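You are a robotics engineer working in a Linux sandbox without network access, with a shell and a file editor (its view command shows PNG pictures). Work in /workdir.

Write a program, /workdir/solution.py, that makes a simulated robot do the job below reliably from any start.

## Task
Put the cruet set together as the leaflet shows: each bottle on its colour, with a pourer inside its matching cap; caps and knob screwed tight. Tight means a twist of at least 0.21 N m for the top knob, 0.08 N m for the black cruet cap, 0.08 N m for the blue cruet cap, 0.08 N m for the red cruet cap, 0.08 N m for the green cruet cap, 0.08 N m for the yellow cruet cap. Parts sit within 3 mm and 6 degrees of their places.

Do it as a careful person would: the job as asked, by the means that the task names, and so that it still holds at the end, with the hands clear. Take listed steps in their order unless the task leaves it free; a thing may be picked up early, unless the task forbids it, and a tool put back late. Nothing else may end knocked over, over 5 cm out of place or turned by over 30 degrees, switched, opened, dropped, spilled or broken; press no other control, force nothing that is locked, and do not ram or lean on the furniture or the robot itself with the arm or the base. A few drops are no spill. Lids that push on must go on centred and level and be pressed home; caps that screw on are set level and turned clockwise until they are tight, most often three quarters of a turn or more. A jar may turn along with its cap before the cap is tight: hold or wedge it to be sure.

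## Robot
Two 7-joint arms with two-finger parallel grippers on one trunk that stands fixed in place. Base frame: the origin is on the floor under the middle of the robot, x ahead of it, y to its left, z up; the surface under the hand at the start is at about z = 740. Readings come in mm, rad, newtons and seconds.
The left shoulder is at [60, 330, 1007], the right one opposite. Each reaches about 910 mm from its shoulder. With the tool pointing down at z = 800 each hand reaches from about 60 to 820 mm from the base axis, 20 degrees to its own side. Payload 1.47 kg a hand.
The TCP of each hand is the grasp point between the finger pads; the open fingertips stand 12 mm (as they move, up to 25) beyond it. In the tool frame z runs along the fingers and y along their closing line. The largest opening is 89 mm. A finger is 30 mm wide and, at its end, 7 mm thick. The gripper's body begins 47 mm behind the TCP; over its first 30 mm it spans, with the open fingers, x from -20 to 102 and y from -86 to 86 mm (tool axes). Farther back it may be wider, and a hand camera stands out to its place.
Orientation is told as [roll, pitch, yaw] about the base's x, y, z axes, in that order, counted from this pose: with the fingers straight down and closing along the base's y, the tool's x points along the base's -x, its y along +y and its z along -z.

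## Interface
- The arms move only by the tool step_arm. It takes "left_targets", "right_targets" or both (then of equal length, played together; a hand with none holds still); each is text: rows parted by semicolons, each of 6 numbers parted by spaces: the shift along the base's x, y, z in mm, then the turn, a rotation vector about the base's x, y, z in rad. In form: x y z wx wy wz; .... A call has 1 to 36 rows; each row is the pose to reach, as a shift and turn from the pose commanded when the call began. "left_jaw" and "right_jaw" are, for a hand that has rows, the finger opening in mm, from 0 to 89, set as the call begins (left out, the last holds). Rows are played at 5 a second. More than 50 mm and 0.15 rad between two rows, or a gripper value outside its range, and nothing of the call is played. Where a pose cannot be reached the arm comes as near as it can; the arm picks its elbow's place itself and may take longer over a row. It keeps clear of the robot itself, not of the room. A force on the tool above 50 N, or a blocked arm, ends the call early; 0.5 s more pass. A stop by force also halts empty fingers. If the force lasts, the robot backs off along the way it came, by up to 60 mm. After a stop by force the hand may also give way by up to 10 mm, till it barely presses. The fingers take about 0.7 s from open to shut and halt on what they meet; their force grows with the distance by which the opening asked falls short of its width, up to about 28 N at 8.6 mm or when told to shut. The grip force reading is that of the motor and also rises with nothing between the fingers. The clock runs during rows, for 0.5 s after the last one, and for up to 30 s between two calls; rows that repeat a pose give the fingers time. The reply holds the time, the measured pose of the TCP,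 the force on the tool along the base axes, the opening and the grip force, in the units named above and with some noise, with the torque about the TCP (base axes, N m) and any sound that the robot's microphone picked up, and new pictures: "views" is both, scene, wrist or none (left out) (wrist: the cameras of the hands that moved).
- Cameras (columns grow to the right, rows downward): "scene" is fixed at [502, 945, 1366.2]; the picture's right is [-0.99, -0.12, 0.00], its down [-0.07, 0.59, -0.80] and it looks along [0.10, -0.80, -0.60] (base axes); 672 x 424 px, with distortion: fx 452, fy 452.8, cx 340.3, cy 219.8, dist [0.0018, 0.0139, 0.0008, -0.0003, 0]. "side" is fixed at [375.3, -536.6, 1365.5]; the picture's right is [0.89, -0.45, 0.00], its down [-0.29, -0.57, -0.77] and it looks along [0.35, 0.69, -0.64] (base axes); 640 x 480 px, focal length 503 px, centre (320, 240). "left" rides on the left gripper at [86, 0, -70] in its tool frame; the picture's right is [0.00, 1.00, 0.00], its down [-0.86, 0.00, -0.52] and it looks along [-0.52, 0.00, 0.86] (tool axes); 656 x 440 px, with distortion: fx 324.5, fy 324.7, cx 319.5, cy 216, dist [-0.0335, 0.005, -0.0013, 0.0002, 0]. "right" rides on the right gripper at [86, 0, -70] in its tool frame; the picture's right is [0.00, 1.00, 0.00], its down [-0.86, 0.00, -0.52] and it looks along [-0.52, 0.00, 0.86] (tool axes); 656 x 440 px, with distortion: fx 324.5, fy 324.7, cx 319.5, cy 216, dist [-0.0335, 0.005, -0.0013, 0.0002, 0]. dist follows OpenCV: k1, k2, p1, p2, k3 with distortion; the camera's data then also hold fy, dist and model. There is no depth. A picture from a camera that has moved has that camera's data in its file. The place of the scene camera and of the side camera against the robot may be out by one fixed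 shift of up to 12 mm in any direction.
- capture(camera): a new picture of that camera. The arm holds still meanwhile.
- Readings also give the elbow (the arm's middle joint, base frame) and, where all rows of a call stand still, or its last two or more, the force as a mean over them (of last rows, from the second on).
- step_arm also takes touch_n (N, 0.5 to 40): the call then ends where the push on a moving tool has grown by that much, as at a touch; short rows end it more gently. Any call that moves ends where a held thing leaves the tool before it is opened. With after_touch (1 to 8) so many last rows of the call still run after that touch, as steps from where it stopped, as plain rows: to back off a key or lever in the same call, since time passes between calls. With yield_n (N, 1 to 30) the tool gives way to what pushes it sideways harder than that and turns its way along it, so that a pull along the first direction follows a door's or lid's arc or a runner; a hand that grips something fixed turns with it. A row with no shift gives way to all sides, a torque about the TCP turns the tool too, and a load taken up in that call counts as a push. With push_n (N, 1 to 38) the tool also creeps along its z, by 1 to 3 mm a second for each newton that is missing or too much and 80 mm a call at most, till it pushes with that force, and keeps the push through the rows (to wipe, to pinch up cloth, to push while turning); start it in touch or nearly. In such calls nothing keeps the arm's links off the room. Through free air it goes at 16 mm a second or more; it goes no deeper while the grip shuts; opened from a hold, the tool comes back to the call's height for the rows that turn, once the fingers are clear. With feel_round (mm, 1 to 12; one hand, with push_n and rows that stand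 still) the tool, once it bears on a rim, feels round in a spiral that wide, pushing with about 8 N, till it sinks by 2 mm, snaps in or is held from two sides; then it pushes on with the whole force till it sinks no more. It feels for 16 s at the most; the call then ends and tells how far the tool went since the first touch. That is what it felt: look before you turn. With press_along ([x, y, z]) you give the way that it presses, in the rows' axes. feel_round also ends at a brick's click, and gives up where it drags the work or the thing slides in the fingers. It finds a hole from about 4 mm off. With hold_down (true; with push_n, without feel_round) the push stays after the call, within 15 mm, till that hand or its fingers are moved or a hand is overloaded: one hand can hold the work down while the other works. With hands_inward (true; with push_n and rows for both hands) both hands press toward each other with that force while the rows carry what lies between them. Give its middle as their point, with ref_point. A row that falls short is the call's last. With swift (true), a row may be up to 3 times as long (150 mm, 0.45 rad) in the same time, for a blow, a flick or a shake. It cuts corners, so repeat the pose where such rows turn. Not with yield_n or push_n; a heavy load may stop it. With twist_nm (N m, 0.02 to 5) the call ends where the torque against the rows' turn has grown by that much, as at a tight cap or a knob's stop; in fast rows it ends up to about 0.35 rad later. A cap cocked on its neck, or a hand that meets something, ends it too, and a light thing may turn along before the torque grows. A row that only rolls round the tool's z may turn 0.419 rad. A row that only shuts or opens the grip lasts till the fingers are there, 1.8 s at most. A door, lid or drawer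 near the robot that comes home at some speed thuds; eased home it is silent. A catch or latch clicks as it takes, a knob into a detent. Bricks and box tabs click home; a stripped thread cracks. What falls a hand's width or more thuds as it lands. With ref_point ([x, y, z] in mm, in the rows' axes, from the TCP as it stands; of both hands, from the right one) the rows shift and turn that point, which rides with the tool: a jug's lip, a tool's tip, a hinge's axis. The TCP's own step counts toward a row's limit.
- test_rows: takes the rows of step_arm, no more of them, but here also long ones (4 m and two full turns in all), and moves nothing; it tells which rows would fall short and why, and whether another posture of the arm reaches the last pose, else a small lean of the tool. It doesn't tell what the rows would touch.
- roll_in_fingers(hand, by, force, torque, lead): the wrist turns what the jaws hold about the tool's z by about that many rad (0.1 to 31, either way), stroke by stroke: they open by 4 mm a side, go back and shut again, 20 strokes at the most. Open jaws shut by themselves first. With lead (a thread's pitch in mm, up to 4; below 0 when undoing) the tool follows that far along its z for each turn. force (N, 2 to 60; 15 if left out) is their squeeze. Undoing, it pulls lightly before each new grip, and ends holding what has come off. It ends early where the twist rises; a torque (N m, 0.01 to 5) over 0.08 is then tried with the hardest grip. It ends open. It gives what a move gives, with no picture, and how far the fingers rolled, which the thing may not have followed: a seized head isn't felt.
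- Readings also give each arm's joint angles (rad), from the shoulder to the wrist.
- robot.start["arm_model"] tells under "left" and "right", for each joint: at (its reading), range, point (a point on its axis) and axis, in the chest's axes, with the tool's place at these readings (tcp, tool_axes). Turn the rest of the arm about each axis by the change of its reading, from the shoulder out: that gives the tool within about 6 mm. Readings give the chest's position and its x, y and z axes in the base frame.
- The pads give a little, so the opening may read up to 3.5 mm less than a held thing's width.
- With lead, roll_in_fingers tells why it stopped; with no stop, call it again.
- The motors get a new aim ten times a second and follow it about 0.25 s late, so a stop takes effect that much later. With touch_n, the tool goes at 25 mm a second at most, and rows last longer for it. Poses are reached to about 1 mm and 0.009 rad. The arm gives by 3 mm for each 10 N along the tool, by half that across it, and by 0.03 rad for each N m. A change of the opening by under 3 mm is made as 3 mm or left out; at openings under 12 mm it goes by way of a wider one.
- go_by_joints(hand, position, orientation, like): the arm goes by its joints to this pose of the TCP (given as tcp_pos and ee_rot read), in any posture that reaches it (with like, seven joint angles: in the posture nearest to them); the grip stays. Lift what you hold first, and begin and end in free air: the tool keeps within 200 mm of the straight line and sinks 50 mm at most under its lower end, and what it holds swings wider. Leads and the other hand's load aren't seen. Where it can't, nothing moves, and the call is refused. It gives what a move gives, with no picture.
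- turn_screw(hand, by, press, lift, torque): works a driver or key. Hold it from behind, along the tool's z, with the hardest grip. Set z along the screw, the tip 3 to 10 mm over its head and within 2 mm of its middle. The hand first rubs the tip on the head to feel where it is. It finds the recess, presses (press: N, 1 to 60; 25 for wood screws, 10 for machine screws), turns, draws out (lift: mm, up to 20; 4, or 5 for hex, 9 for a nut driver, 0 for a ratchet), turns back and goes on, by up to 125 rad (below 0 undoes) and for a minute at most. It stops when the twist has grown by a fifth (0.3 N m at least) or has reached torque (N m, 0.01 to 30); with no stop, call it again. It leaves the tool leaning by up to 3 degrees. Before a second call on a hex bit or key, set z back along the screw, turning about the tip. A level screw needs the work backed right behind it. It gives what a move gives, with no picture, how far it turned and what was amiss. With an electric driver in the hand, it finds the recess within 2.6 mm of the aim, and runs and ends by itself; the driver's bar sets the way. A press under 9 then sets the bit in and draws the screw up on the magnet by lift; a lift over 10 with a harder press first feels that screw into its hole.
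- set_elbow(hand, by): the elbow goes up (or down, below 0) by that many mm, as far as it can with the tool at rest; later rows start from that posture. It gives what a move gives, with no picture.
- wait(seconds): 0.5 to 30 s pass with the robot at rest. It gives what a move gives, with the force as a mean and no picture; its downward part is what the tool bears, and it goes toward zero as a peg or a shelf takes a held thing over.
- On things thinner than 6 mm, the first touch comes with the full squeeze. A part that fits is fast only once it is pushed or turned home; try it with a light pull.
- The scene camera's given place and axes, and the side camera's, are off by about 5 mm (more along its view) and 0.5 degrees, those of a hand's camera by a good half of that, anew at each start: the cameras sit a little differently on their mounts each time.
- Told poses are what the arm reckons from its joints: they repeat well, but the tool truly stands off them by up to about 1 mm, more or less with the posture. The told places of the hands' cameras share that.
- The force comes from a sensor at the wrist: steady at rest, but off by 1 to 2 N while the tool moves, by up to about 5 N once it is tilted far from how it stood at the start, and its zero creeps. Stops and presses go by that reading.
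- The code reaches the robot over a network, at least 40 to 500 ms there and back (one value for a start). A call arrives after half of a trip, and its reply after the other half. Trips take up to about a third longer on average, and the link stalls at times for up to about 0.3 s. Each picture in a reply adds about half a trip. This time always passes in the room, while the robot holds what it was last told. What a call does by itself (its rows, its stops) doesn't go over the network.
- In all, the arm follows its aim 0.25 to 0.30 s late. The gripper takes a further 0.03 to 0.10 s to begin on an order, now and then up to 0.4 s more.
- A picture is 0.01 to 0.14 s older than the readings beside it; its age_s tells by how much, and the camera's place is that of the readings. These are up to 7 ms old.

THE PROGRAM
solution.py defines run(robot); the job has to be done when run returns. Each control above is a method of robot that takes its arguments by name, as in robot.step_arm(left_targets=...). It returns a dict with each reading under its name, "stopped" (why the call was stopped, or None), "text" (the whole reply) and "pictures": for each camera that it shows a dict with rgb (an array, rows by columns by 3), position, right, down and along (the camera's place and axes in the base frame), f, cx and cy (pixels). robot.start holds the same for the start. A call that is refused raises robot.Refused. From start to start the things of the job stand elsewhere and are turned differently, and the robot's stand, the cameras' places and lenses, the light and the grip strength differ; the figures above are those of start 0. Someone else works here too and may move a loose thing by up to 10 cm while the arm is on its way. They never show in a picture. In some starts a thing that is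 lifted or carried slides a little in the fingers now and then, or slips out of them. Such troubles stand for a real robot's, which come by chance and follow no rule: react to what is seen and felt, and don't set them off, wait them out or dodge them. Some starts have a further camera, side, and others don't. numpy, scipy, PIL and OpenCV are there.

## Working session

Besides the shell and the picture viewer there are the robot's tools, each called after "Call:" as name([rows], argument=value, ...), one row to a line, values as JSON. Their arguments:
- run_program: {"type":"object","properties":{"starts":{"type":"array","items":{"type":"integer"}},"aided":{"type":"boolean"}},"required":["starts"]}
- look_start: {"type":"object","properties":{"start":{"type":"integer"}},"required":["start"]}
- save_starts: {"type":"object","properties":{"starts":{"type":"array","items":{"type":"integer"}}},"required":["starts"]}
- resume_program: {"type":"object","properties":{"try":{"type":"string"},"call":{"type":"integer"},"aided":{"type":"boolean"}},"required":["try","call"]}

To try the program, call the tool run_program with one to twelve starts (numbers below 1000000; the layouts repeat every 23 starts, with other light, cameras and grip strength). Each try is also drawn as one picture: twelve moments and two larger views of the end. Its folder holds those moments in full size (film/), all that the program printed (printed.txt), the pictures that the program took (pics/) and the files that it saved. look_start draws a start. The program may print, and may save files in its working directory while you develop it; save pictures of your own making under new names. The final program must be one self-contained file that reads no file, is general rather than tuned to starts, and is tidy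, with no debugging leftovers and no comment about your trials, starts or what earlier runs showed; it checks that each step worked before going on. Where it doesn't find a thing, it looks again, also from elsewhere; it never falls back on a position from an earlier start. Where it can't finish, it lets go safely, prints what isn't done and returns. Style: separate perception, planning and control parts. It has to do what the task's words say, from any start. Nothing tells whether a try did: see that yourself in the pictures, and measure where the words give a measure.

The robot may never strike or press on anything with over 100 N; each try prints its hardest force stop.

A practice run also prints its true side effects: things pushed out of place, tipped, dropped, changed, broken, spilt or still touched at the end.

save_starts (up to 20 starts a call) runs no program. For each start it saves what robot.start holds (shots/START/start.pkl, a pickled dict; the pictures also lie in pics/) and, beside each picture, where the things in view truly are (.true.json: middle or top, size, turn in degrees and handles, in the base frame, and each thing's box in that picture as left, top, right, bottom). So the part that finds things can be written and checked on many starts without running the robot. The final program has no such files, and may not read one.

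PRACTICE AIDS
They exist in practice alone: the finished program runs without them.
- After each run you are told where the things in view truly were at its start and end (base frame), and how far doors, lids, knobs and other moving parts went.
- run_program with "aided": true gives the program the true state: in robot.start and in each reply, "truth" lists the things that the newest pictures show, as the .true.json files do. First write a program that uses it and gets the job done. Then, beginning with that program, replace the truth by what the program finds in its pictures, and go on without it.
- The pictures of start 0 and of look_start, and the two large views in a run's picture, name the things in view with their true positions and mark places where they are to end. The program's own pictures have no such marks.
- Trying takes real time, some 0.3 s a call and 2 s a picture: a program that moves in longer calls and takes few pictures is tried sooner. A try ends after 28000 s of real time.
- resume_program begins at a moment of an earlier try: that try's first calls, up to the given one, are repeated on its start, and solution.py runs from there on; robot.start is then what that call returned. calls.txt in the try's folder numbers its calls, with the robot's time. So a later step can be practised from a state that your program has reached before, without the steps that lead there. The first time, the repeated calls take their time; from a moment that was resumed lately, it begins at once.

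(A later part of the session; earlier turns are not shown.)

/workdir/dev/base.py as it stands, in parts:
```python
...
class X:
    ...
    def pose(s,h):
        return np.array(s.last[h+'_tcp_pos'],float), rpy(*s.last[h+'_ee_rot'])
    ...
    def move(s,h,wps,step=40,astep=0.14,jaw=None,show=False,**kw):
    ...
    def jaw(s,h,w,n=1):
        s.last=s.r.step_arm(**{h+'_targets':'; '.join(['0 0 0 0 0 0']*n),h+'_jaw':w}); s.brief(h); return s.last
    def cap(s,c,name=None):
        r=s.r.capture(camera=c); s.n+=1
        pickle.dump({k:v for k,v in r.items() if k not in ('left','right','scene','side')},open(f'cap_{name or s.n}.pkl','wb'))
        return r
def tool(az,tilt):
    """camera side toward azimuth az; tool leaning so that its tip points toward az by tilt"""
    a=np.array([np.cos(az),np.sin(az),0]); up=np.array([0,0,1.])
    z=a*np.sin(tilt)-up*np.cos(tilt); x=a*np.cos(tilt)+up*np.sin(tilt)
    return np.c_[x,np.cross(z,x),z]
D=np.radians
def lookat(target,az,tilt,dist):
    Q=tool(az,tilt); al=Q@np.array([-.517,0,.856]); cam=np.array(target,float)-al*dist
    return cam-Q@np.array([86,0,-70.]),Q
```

View /workdir/tmp/a.png

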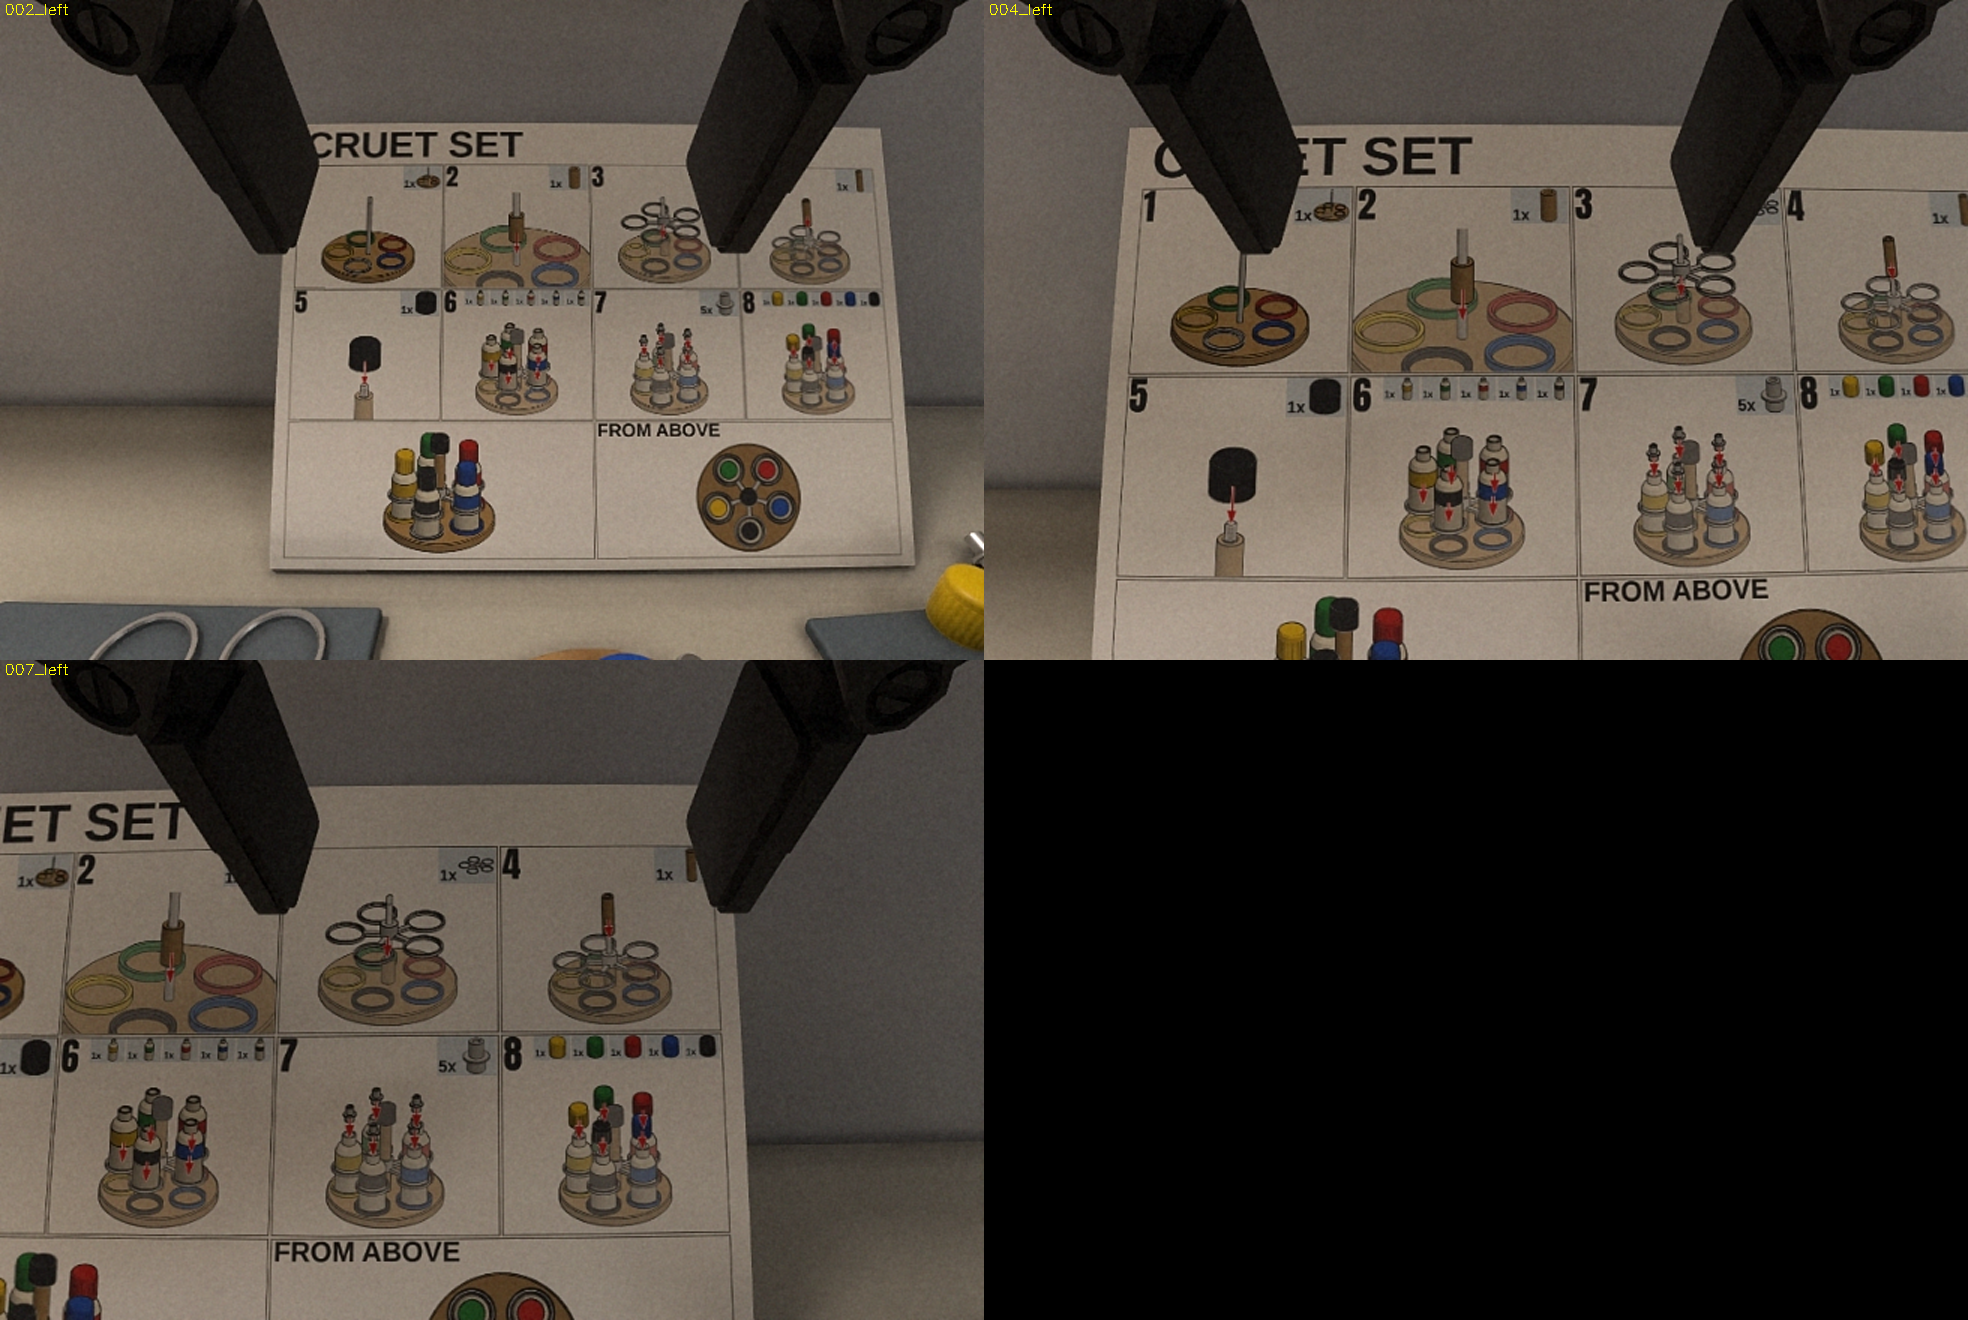

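View /workdir/tmp/b.png

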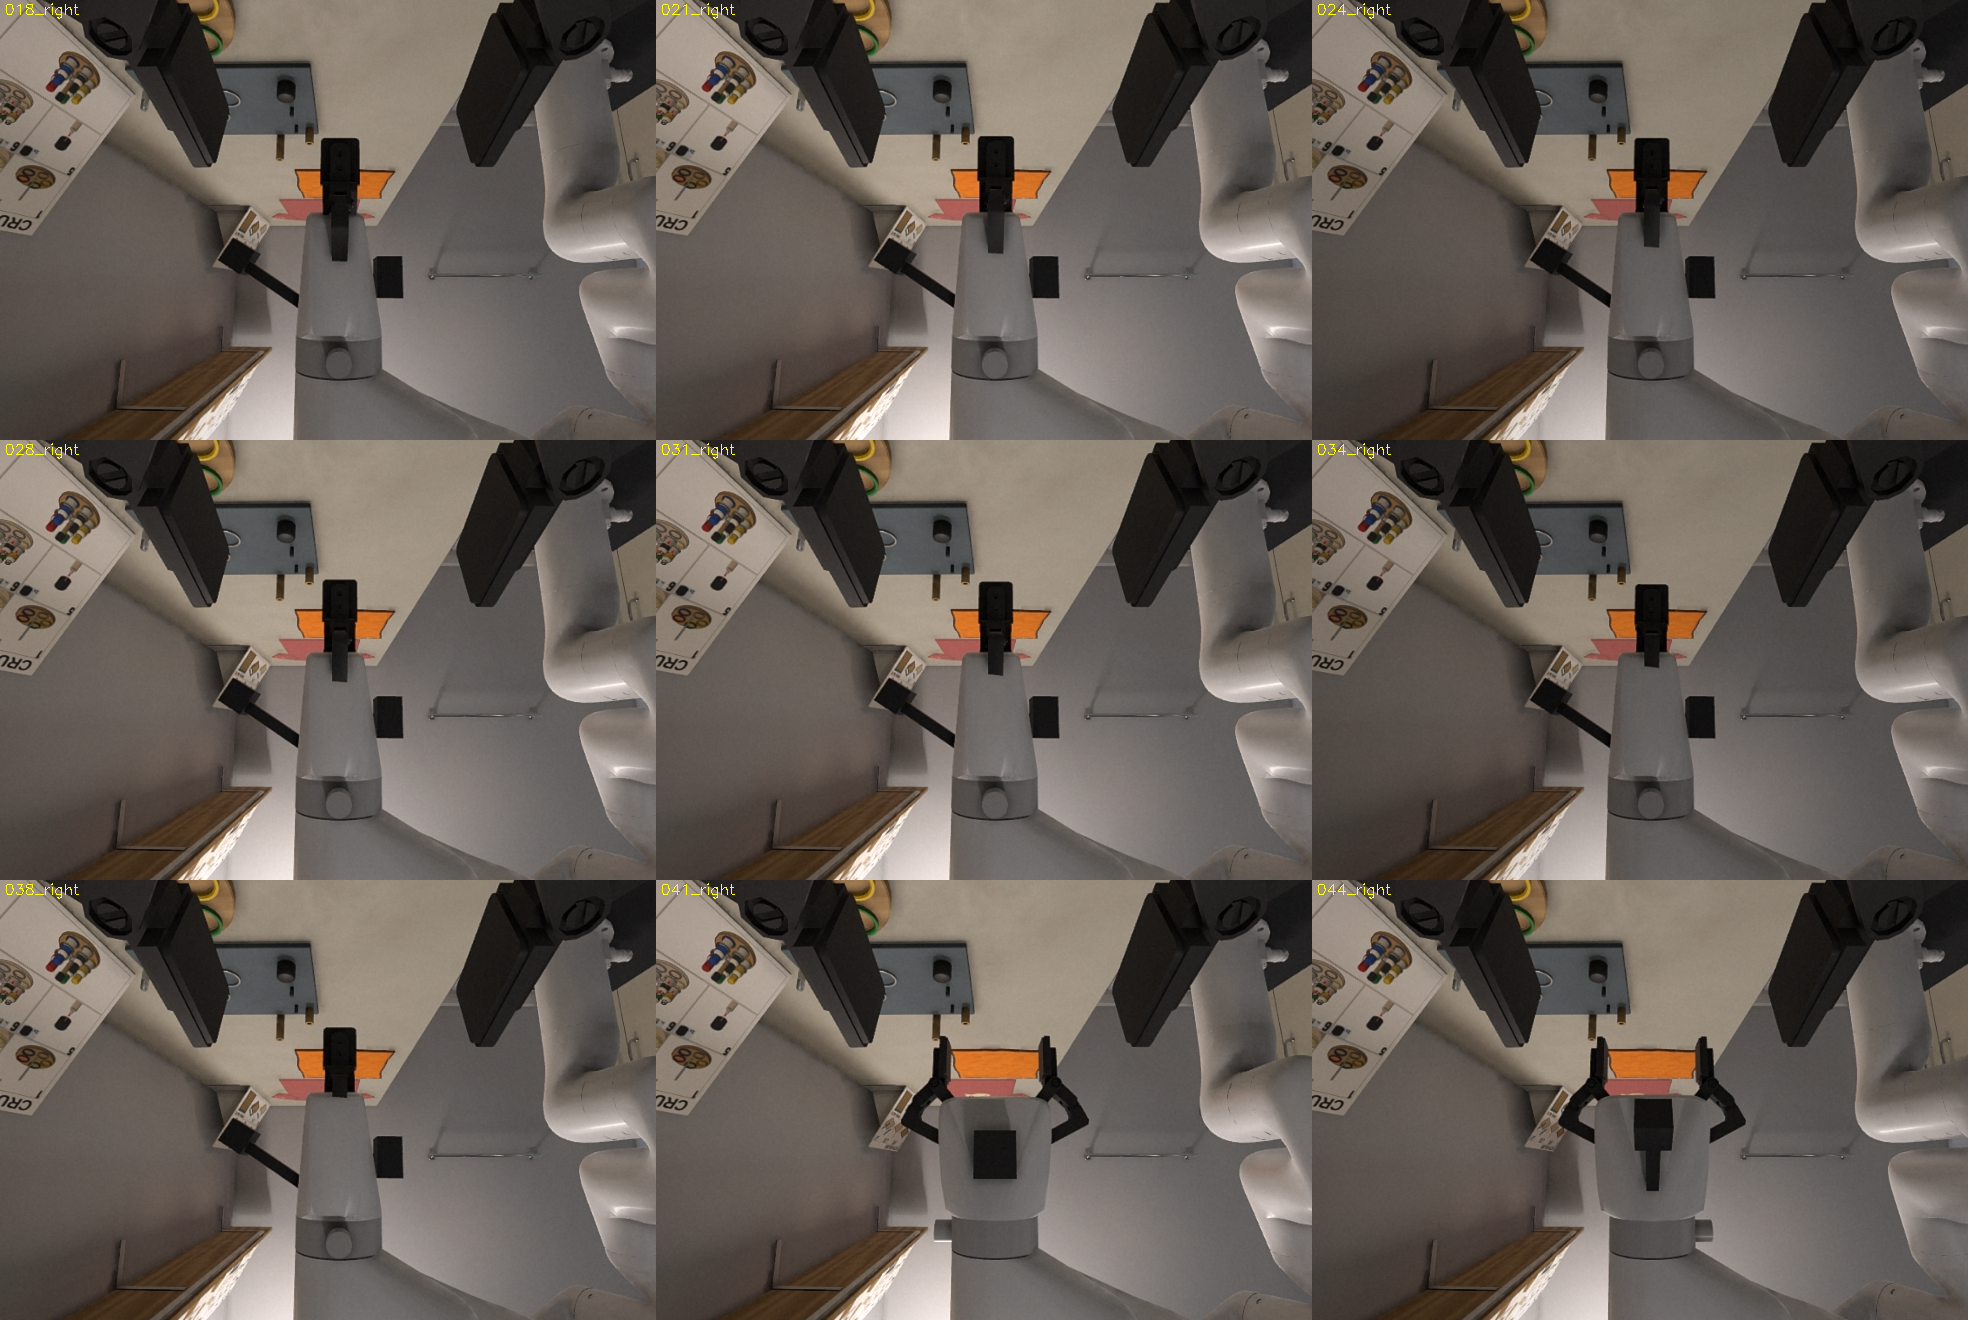

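View /workdir/tmp/c.png

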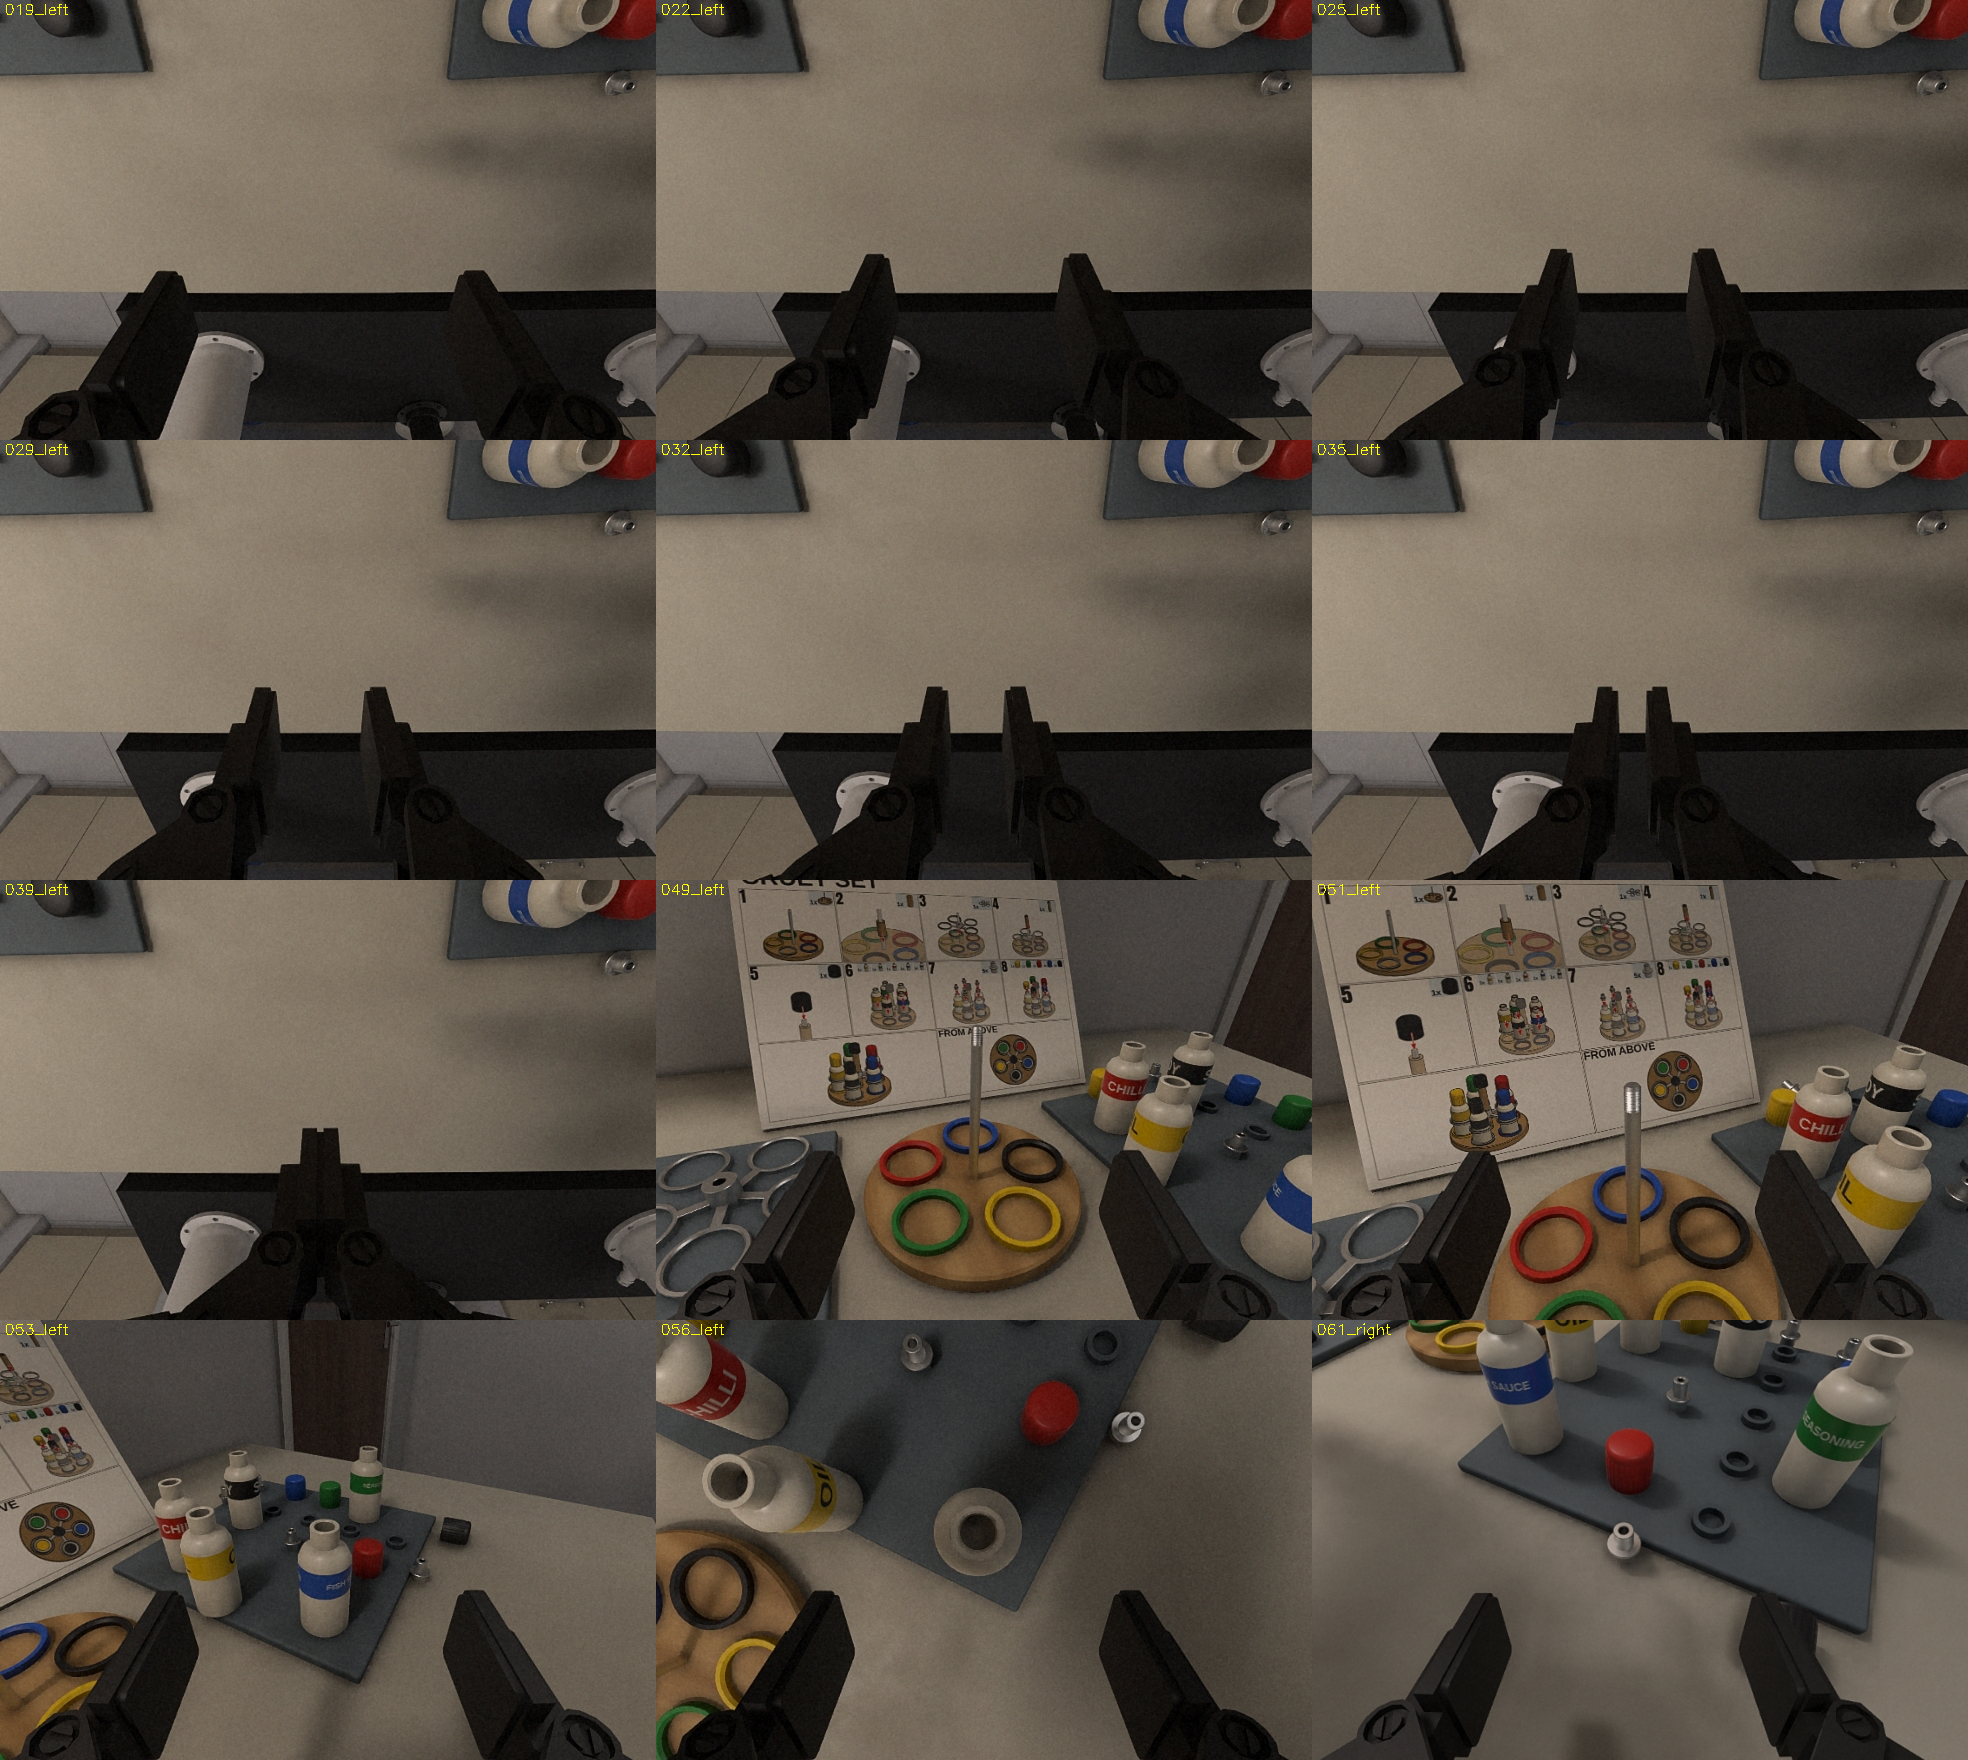

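```bash
cd /workdir; cat > dev/e3.py <<'EOF'
def home(x,robot):
    x.last=robot.go_by_joints(hand='left',position=[450,330,1000],orientation=[0,0,3.14159],like=[0,0,0,2,0,1.3,0])
    x.last=robot.go_by_joints(hand='right',position=[450,-330,1000],orientation=[0,0,3.14159],like=[0,0,0,2,0,1.3,0])
def run(robot):
    x=X(robot); home(x,robot)
    # tracking test
    cmd=np.array([450,330,1000.])
    for d,hold in [((40,20,-10),0),((0,0,0),0),((0,0,0),4),((40,-20,-10),3),((0.5,0,0),0),((0.5,0,0),0),((0,0.3,0),0),((0,0.3,0),0),((0,-0.3,0),0),((0,0,-1),0),((0,0,-1),0),((0,0,-5),0),((0,0,-5),0),((0,0,-20),0),((0,0,0),0),((0,0,0),0)]:
        cmd+=d
        x.last=robot.step_arm(left_targets='; '.join(['%f %f %f 0 0 0'%d]*(1+hold)))
        print(d,hold,np.round(x.pose('left')[0]-cmd,2),x.last['left_ee_rot'],x.last['t'])
    x.move('right',[lookat((420,180,1030),D(90),D(121),300)])
    x.move('left',[((420,130,990),tool(D(90),0))],jaw=89)
    for w in (89,60,42,31,20,10):
        x.jaw('left',w); x.cap('right',f'g{w}')
    p,Q=x.pose('right'); cam=p+Q@np.array([86,0,-70.]); print('cam',cam)
    for name,c,top,w,dist,depth in [('pourer',(456,-80),766,10,110,5),('short',(483,530),786,18,120,8),('knob',(510,375),776,32,120,10),('bottle',(509,32),847,24,190,8),('cap',(517,-48),783,31,120,10),('guard',(672,412),770,22,230,8)]:
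        if name=='cap':
            x.move('left',[((500,-50,930),tool(0,0))]); r=x.cap('left','findcap')
            t=[t for t in r['truth'] if t['name']=='red cruet cap']; print(t)
            if not t: continue
            c=t[0]['centre'][:2]
        z=top-depth+25
        x.move('left',[((*c,930),tool(0,0))],jaw=w+14)
        x.move('left',[((*c,z+20),None)]); x.move('left',[((*c,z+20),None)]); x.cap('left',name+'_pre')
        x.move('left',[((*c,z),None)],touch_n=5); x.jaw('left',0,2); x.cap('left',name+'_held')
        x.move('left',[((*c,960),None),((420,180,1060),None),(cam+(0,dist,45 if name!='bottle' else 70),tool(D(90),0))]); x.cap('right',name+'_side'); x.cap('left',name+'_held2')
        print(robot.wait(seconds=1)['left_force'])
        x.move('left',[(cam+(0,dist+(40 if name=='bottle' else 0),75 if name!='bottle' else 110),tool(D(90),D(-45)))]); x.cap('right',name+'_below')
        x.move('left',[((420,180,1060),tool(D(45),0)),((*c,960),tool(0,0)),((*c,z+10),None)]); x.move('left',[((*c,z-3),None)],step=2,touch_n=3,show=name=='pourer'); x.jaw('left',w+14)
        x.move('left',[((*c,930),None)])
EOF
cat dev/base.py dev/e3.py > solution.py
```

```text
(no output)
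```

Call:
run_program(starts=[0], aided=true)

```text
start 0: the program ran to its end; ended at 214 s after 122 calls; force stops 1, the hardest at 60 N; side effects: none; picture: runs/005_start0/film.png
truly, at the start (base frame, mm): cruet stand middle [645.0, 214.0, 815.0], turned 3.0 degrees; short sleeve middle [483.0, 530.0, 768.0], turned -117.0 degrees; long sleeve middle [553.0, 571.0, 773.0], turned -62.0 degrees; ring guard middle [678.0, 412.0, 760.0], turned -87.0 degrees; black banded cruet middle [690.0, -69.0, 798.0], turned -43.0 degrees; pourer middle [456.0, -80.0, 753.0], turned -46.0 degrees; blue banded cruet middle [509.0, 32.0, 798.0], turned -87.0 degrees; pourer middle [748.0, -162.0, 763.0], turned -131.0 degrees; red banded cruet middle [683.0, 34.0, 798.0], turned 61.0 degrees; pourer middle [601.0, -48.0, 763.0], turned -7.0 degrees; green banded cruet middle [560.0, -164.0, 798.0], turned -109.0 degrees; pourer middle [797.0, -61.0, 750.0], turned 154.0 degrees; yellow banded cruet middle [606.0, 63.0, 798.0], turned -41.0 degrees; pourer middle [762.0, -102.0, 763.0], turned -141.0 degrees; top knob middle [510.0, 375.0, 763.0], turned 90.0 degrees; black cruet cap middle [441.0, -179.0, 755.0], turned -83.0 degrees
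truly, at the end (base frame, mm): cruet stand middle [645.0, 214.0, 815.0], turned 3.0 degrees; short sleeve middle [306.0, 355.0, 749.0], turned -153.0 degrees; long sleeve middle [553.0, 571.0, 773.0], turned -62.0 degrees; ring guard middle [678.0, 412.0, 760.0], turned -87.0 degrees; black banded cruet middle [690.0, -69.0, 798.0], turned -43.0 degrees; pourer middle [456.0, -80.0, 753.0], turned -46.0 degrees; blue banded cruet middle [510.0, 32.0, 798.0], turned -87.0 degrees; pourer middle [748.0, -162.0, 763.0], turned -131.0 degrees; red banded cruet middle [683.0, 34.0, 798.0], turned 61.0 degrees; pourer middle [601.0, -48.0, 763.0], turned -7.0 degrees; green banded cruet middle [560.0, -164.0, 798.0], turned -109.0 degrees; pourer middle [797.0, -61.0, 750.0], turned 154.0 degrees; yellow banded cruet middle [606.0, 63.0, 798.0], turned -41.0 degrees; pourer middle [762.0, -102.0, 763.0], turned -141.0 degrees; top knob middle [419.0, 79.0, 756.0], turned 175.0 degrees; black cruet cap middle [441.0, -179.0, 755.0], turned -83.0 degrees
932, 0.812]
left t 178.3 [509.3, 32.6, 863.7] [0.0, 0.0, 3.136] F [-0.1, -0.4, -0.3] T [0.06, -0.01, -0.01] w 37.8 0.0 q [-0.035, 0.431, 0.691, 1.897, -0.339, 0.932, 0.812]
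left t 179.6 [508.6, 32.5, 929.7] [0.0, 0.0, 3.136] F [-0.4, -0.4, -0.5] T [0.05, -0.05, -0.01] w 37.8 0.2 q [-0.059, 0.335, 0.726, 1.819, -0.25, 1.082, 0.754]
left t 181.1 [500.4, -51.2, 930.0] [0.0, -0.002, -3.14] F [-0.3, 0.0, -0.3] T [-0.01, -0.04, 0.0] w 37.8 0.0 q [0.155, 0.501, 0.698, 1.6, -0.34, 1.166, 0.93]
[]
left t 185.5 [672.1, 412.0, 930.3] [-0.002, 0.002, -3.138] F [-0.3, 0.0, -0.7] T [0.0, -0.04, -0.01] w 34.7 0.0 q [-0.492, 0.583, 0.494, 1.412, -0.284, 1.215, 0.035]
left t 187.2 [672.0, 411.8, 806.9] [-0.002, 0.0, -3.138] F [-0.1, -0.1, -0.5] T [0.01, -0.01, -0.01] w 34.7 0.0 q [-0.49, 0.73, 0.463, 1.55, -0.375, 0.951, 0.093]
left t 188.2 [671.9, 411.7, 806.9] [-0.002, 0.002, -3.138] F [-0.4, -0.1, -0.3] T [0.01, -0.05, -0.01] w 34.7 0.1 q [-0.49, 0.73, 0.461, 1.55, -0.375, 0.949, 0.093]
left t 190.1 [672.2, 412.0, 787.0] [-0.002, 0.002, -3.138] F [-0.2, 0.2, -0.2] T [-0.03, -0.03, -0.01] w 34.7 0.0 q [-0.482, 0.761, 0.445, 1.557, -0.387, 0.911, 0.101]
left t 191.6 [672.1, 412.1, 787.0] [-0.002, 0.002, -3.138] F [-0.1, 0.1, 0.0] T [0.03, -0.01, -0.02] w 24.2 27.8 q [-0.482, 0.761, 0.445, 1.557, -0.389, 0.911, 0.101]
left t 198.7 [420.2, 110.9, 1075.6] [0.0, 0.005, -1.578] F [-0.3, 0.0, -1.0] T [-0.01, -0.05, 0.0] w 24.2 28.1 q [-0.784, -0.496, 1.049, 1.915, 0.422, 1.499, 1.74]
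[-0.2, -0.1, -1.2]
left t 203.1 [420.8, 110.3, 1106.4] [-0.002, -0.789, -1.56] F [-0.3, -0.2, -1.0] T [-0.03, 0.0, 0.03] w 24.2 28.1 q [-0.56, -0.475, 0.56, 2.194, 1.037, 1.494, 1.36]
left t 208.6 [672.9, 411.7, 797.5] [-0.001, 0.003, -3.142] F [-0.5, 0.0, -0.6] T [-0.01, -0.07, 0.0] w 24.2 28.0 q [-0.583, 0.787, 0.588, 1.543, -0.501, 0.963, 0.159]
STOPPED stopped in row 7 (left hand): the force on the tool changed by as much as was asked; the commanded pose now lies on the row's line, as far along as the tool got
left t 210.8 [671.9, 412.0, 786.8] [-0.001, 0.002, 3.142] F [-0.5, 0.1, 0.0] T [0.0, -0.08, 0.0] w 24.2 27.8 q [-0.578, 0.801, 0.576, 1.55, -0.506, 0.942, 0.162]
left t 212.1 [672.0, 412.1, 786.8] [-0.002, 0.002, -3.142] F [-0.2, -0.1, -0.3] T [0.01, -0.03, -0.01] w 35.9 0.1 q [-0.578, 0.801, 0.576, 1.548, -0.506, 0.942, 0.162]
left t 213.8 [671.1, 411.7, 930.8] [-0.002, 0.002, -3.142] F [-0.2, 0.0, -0.4] T [0.0, -0.02, 0.0] w 35.9 0.0 q [-0.588, 0.614, 0.634, 1.412, -0.372, 1.232, 0.08]
```

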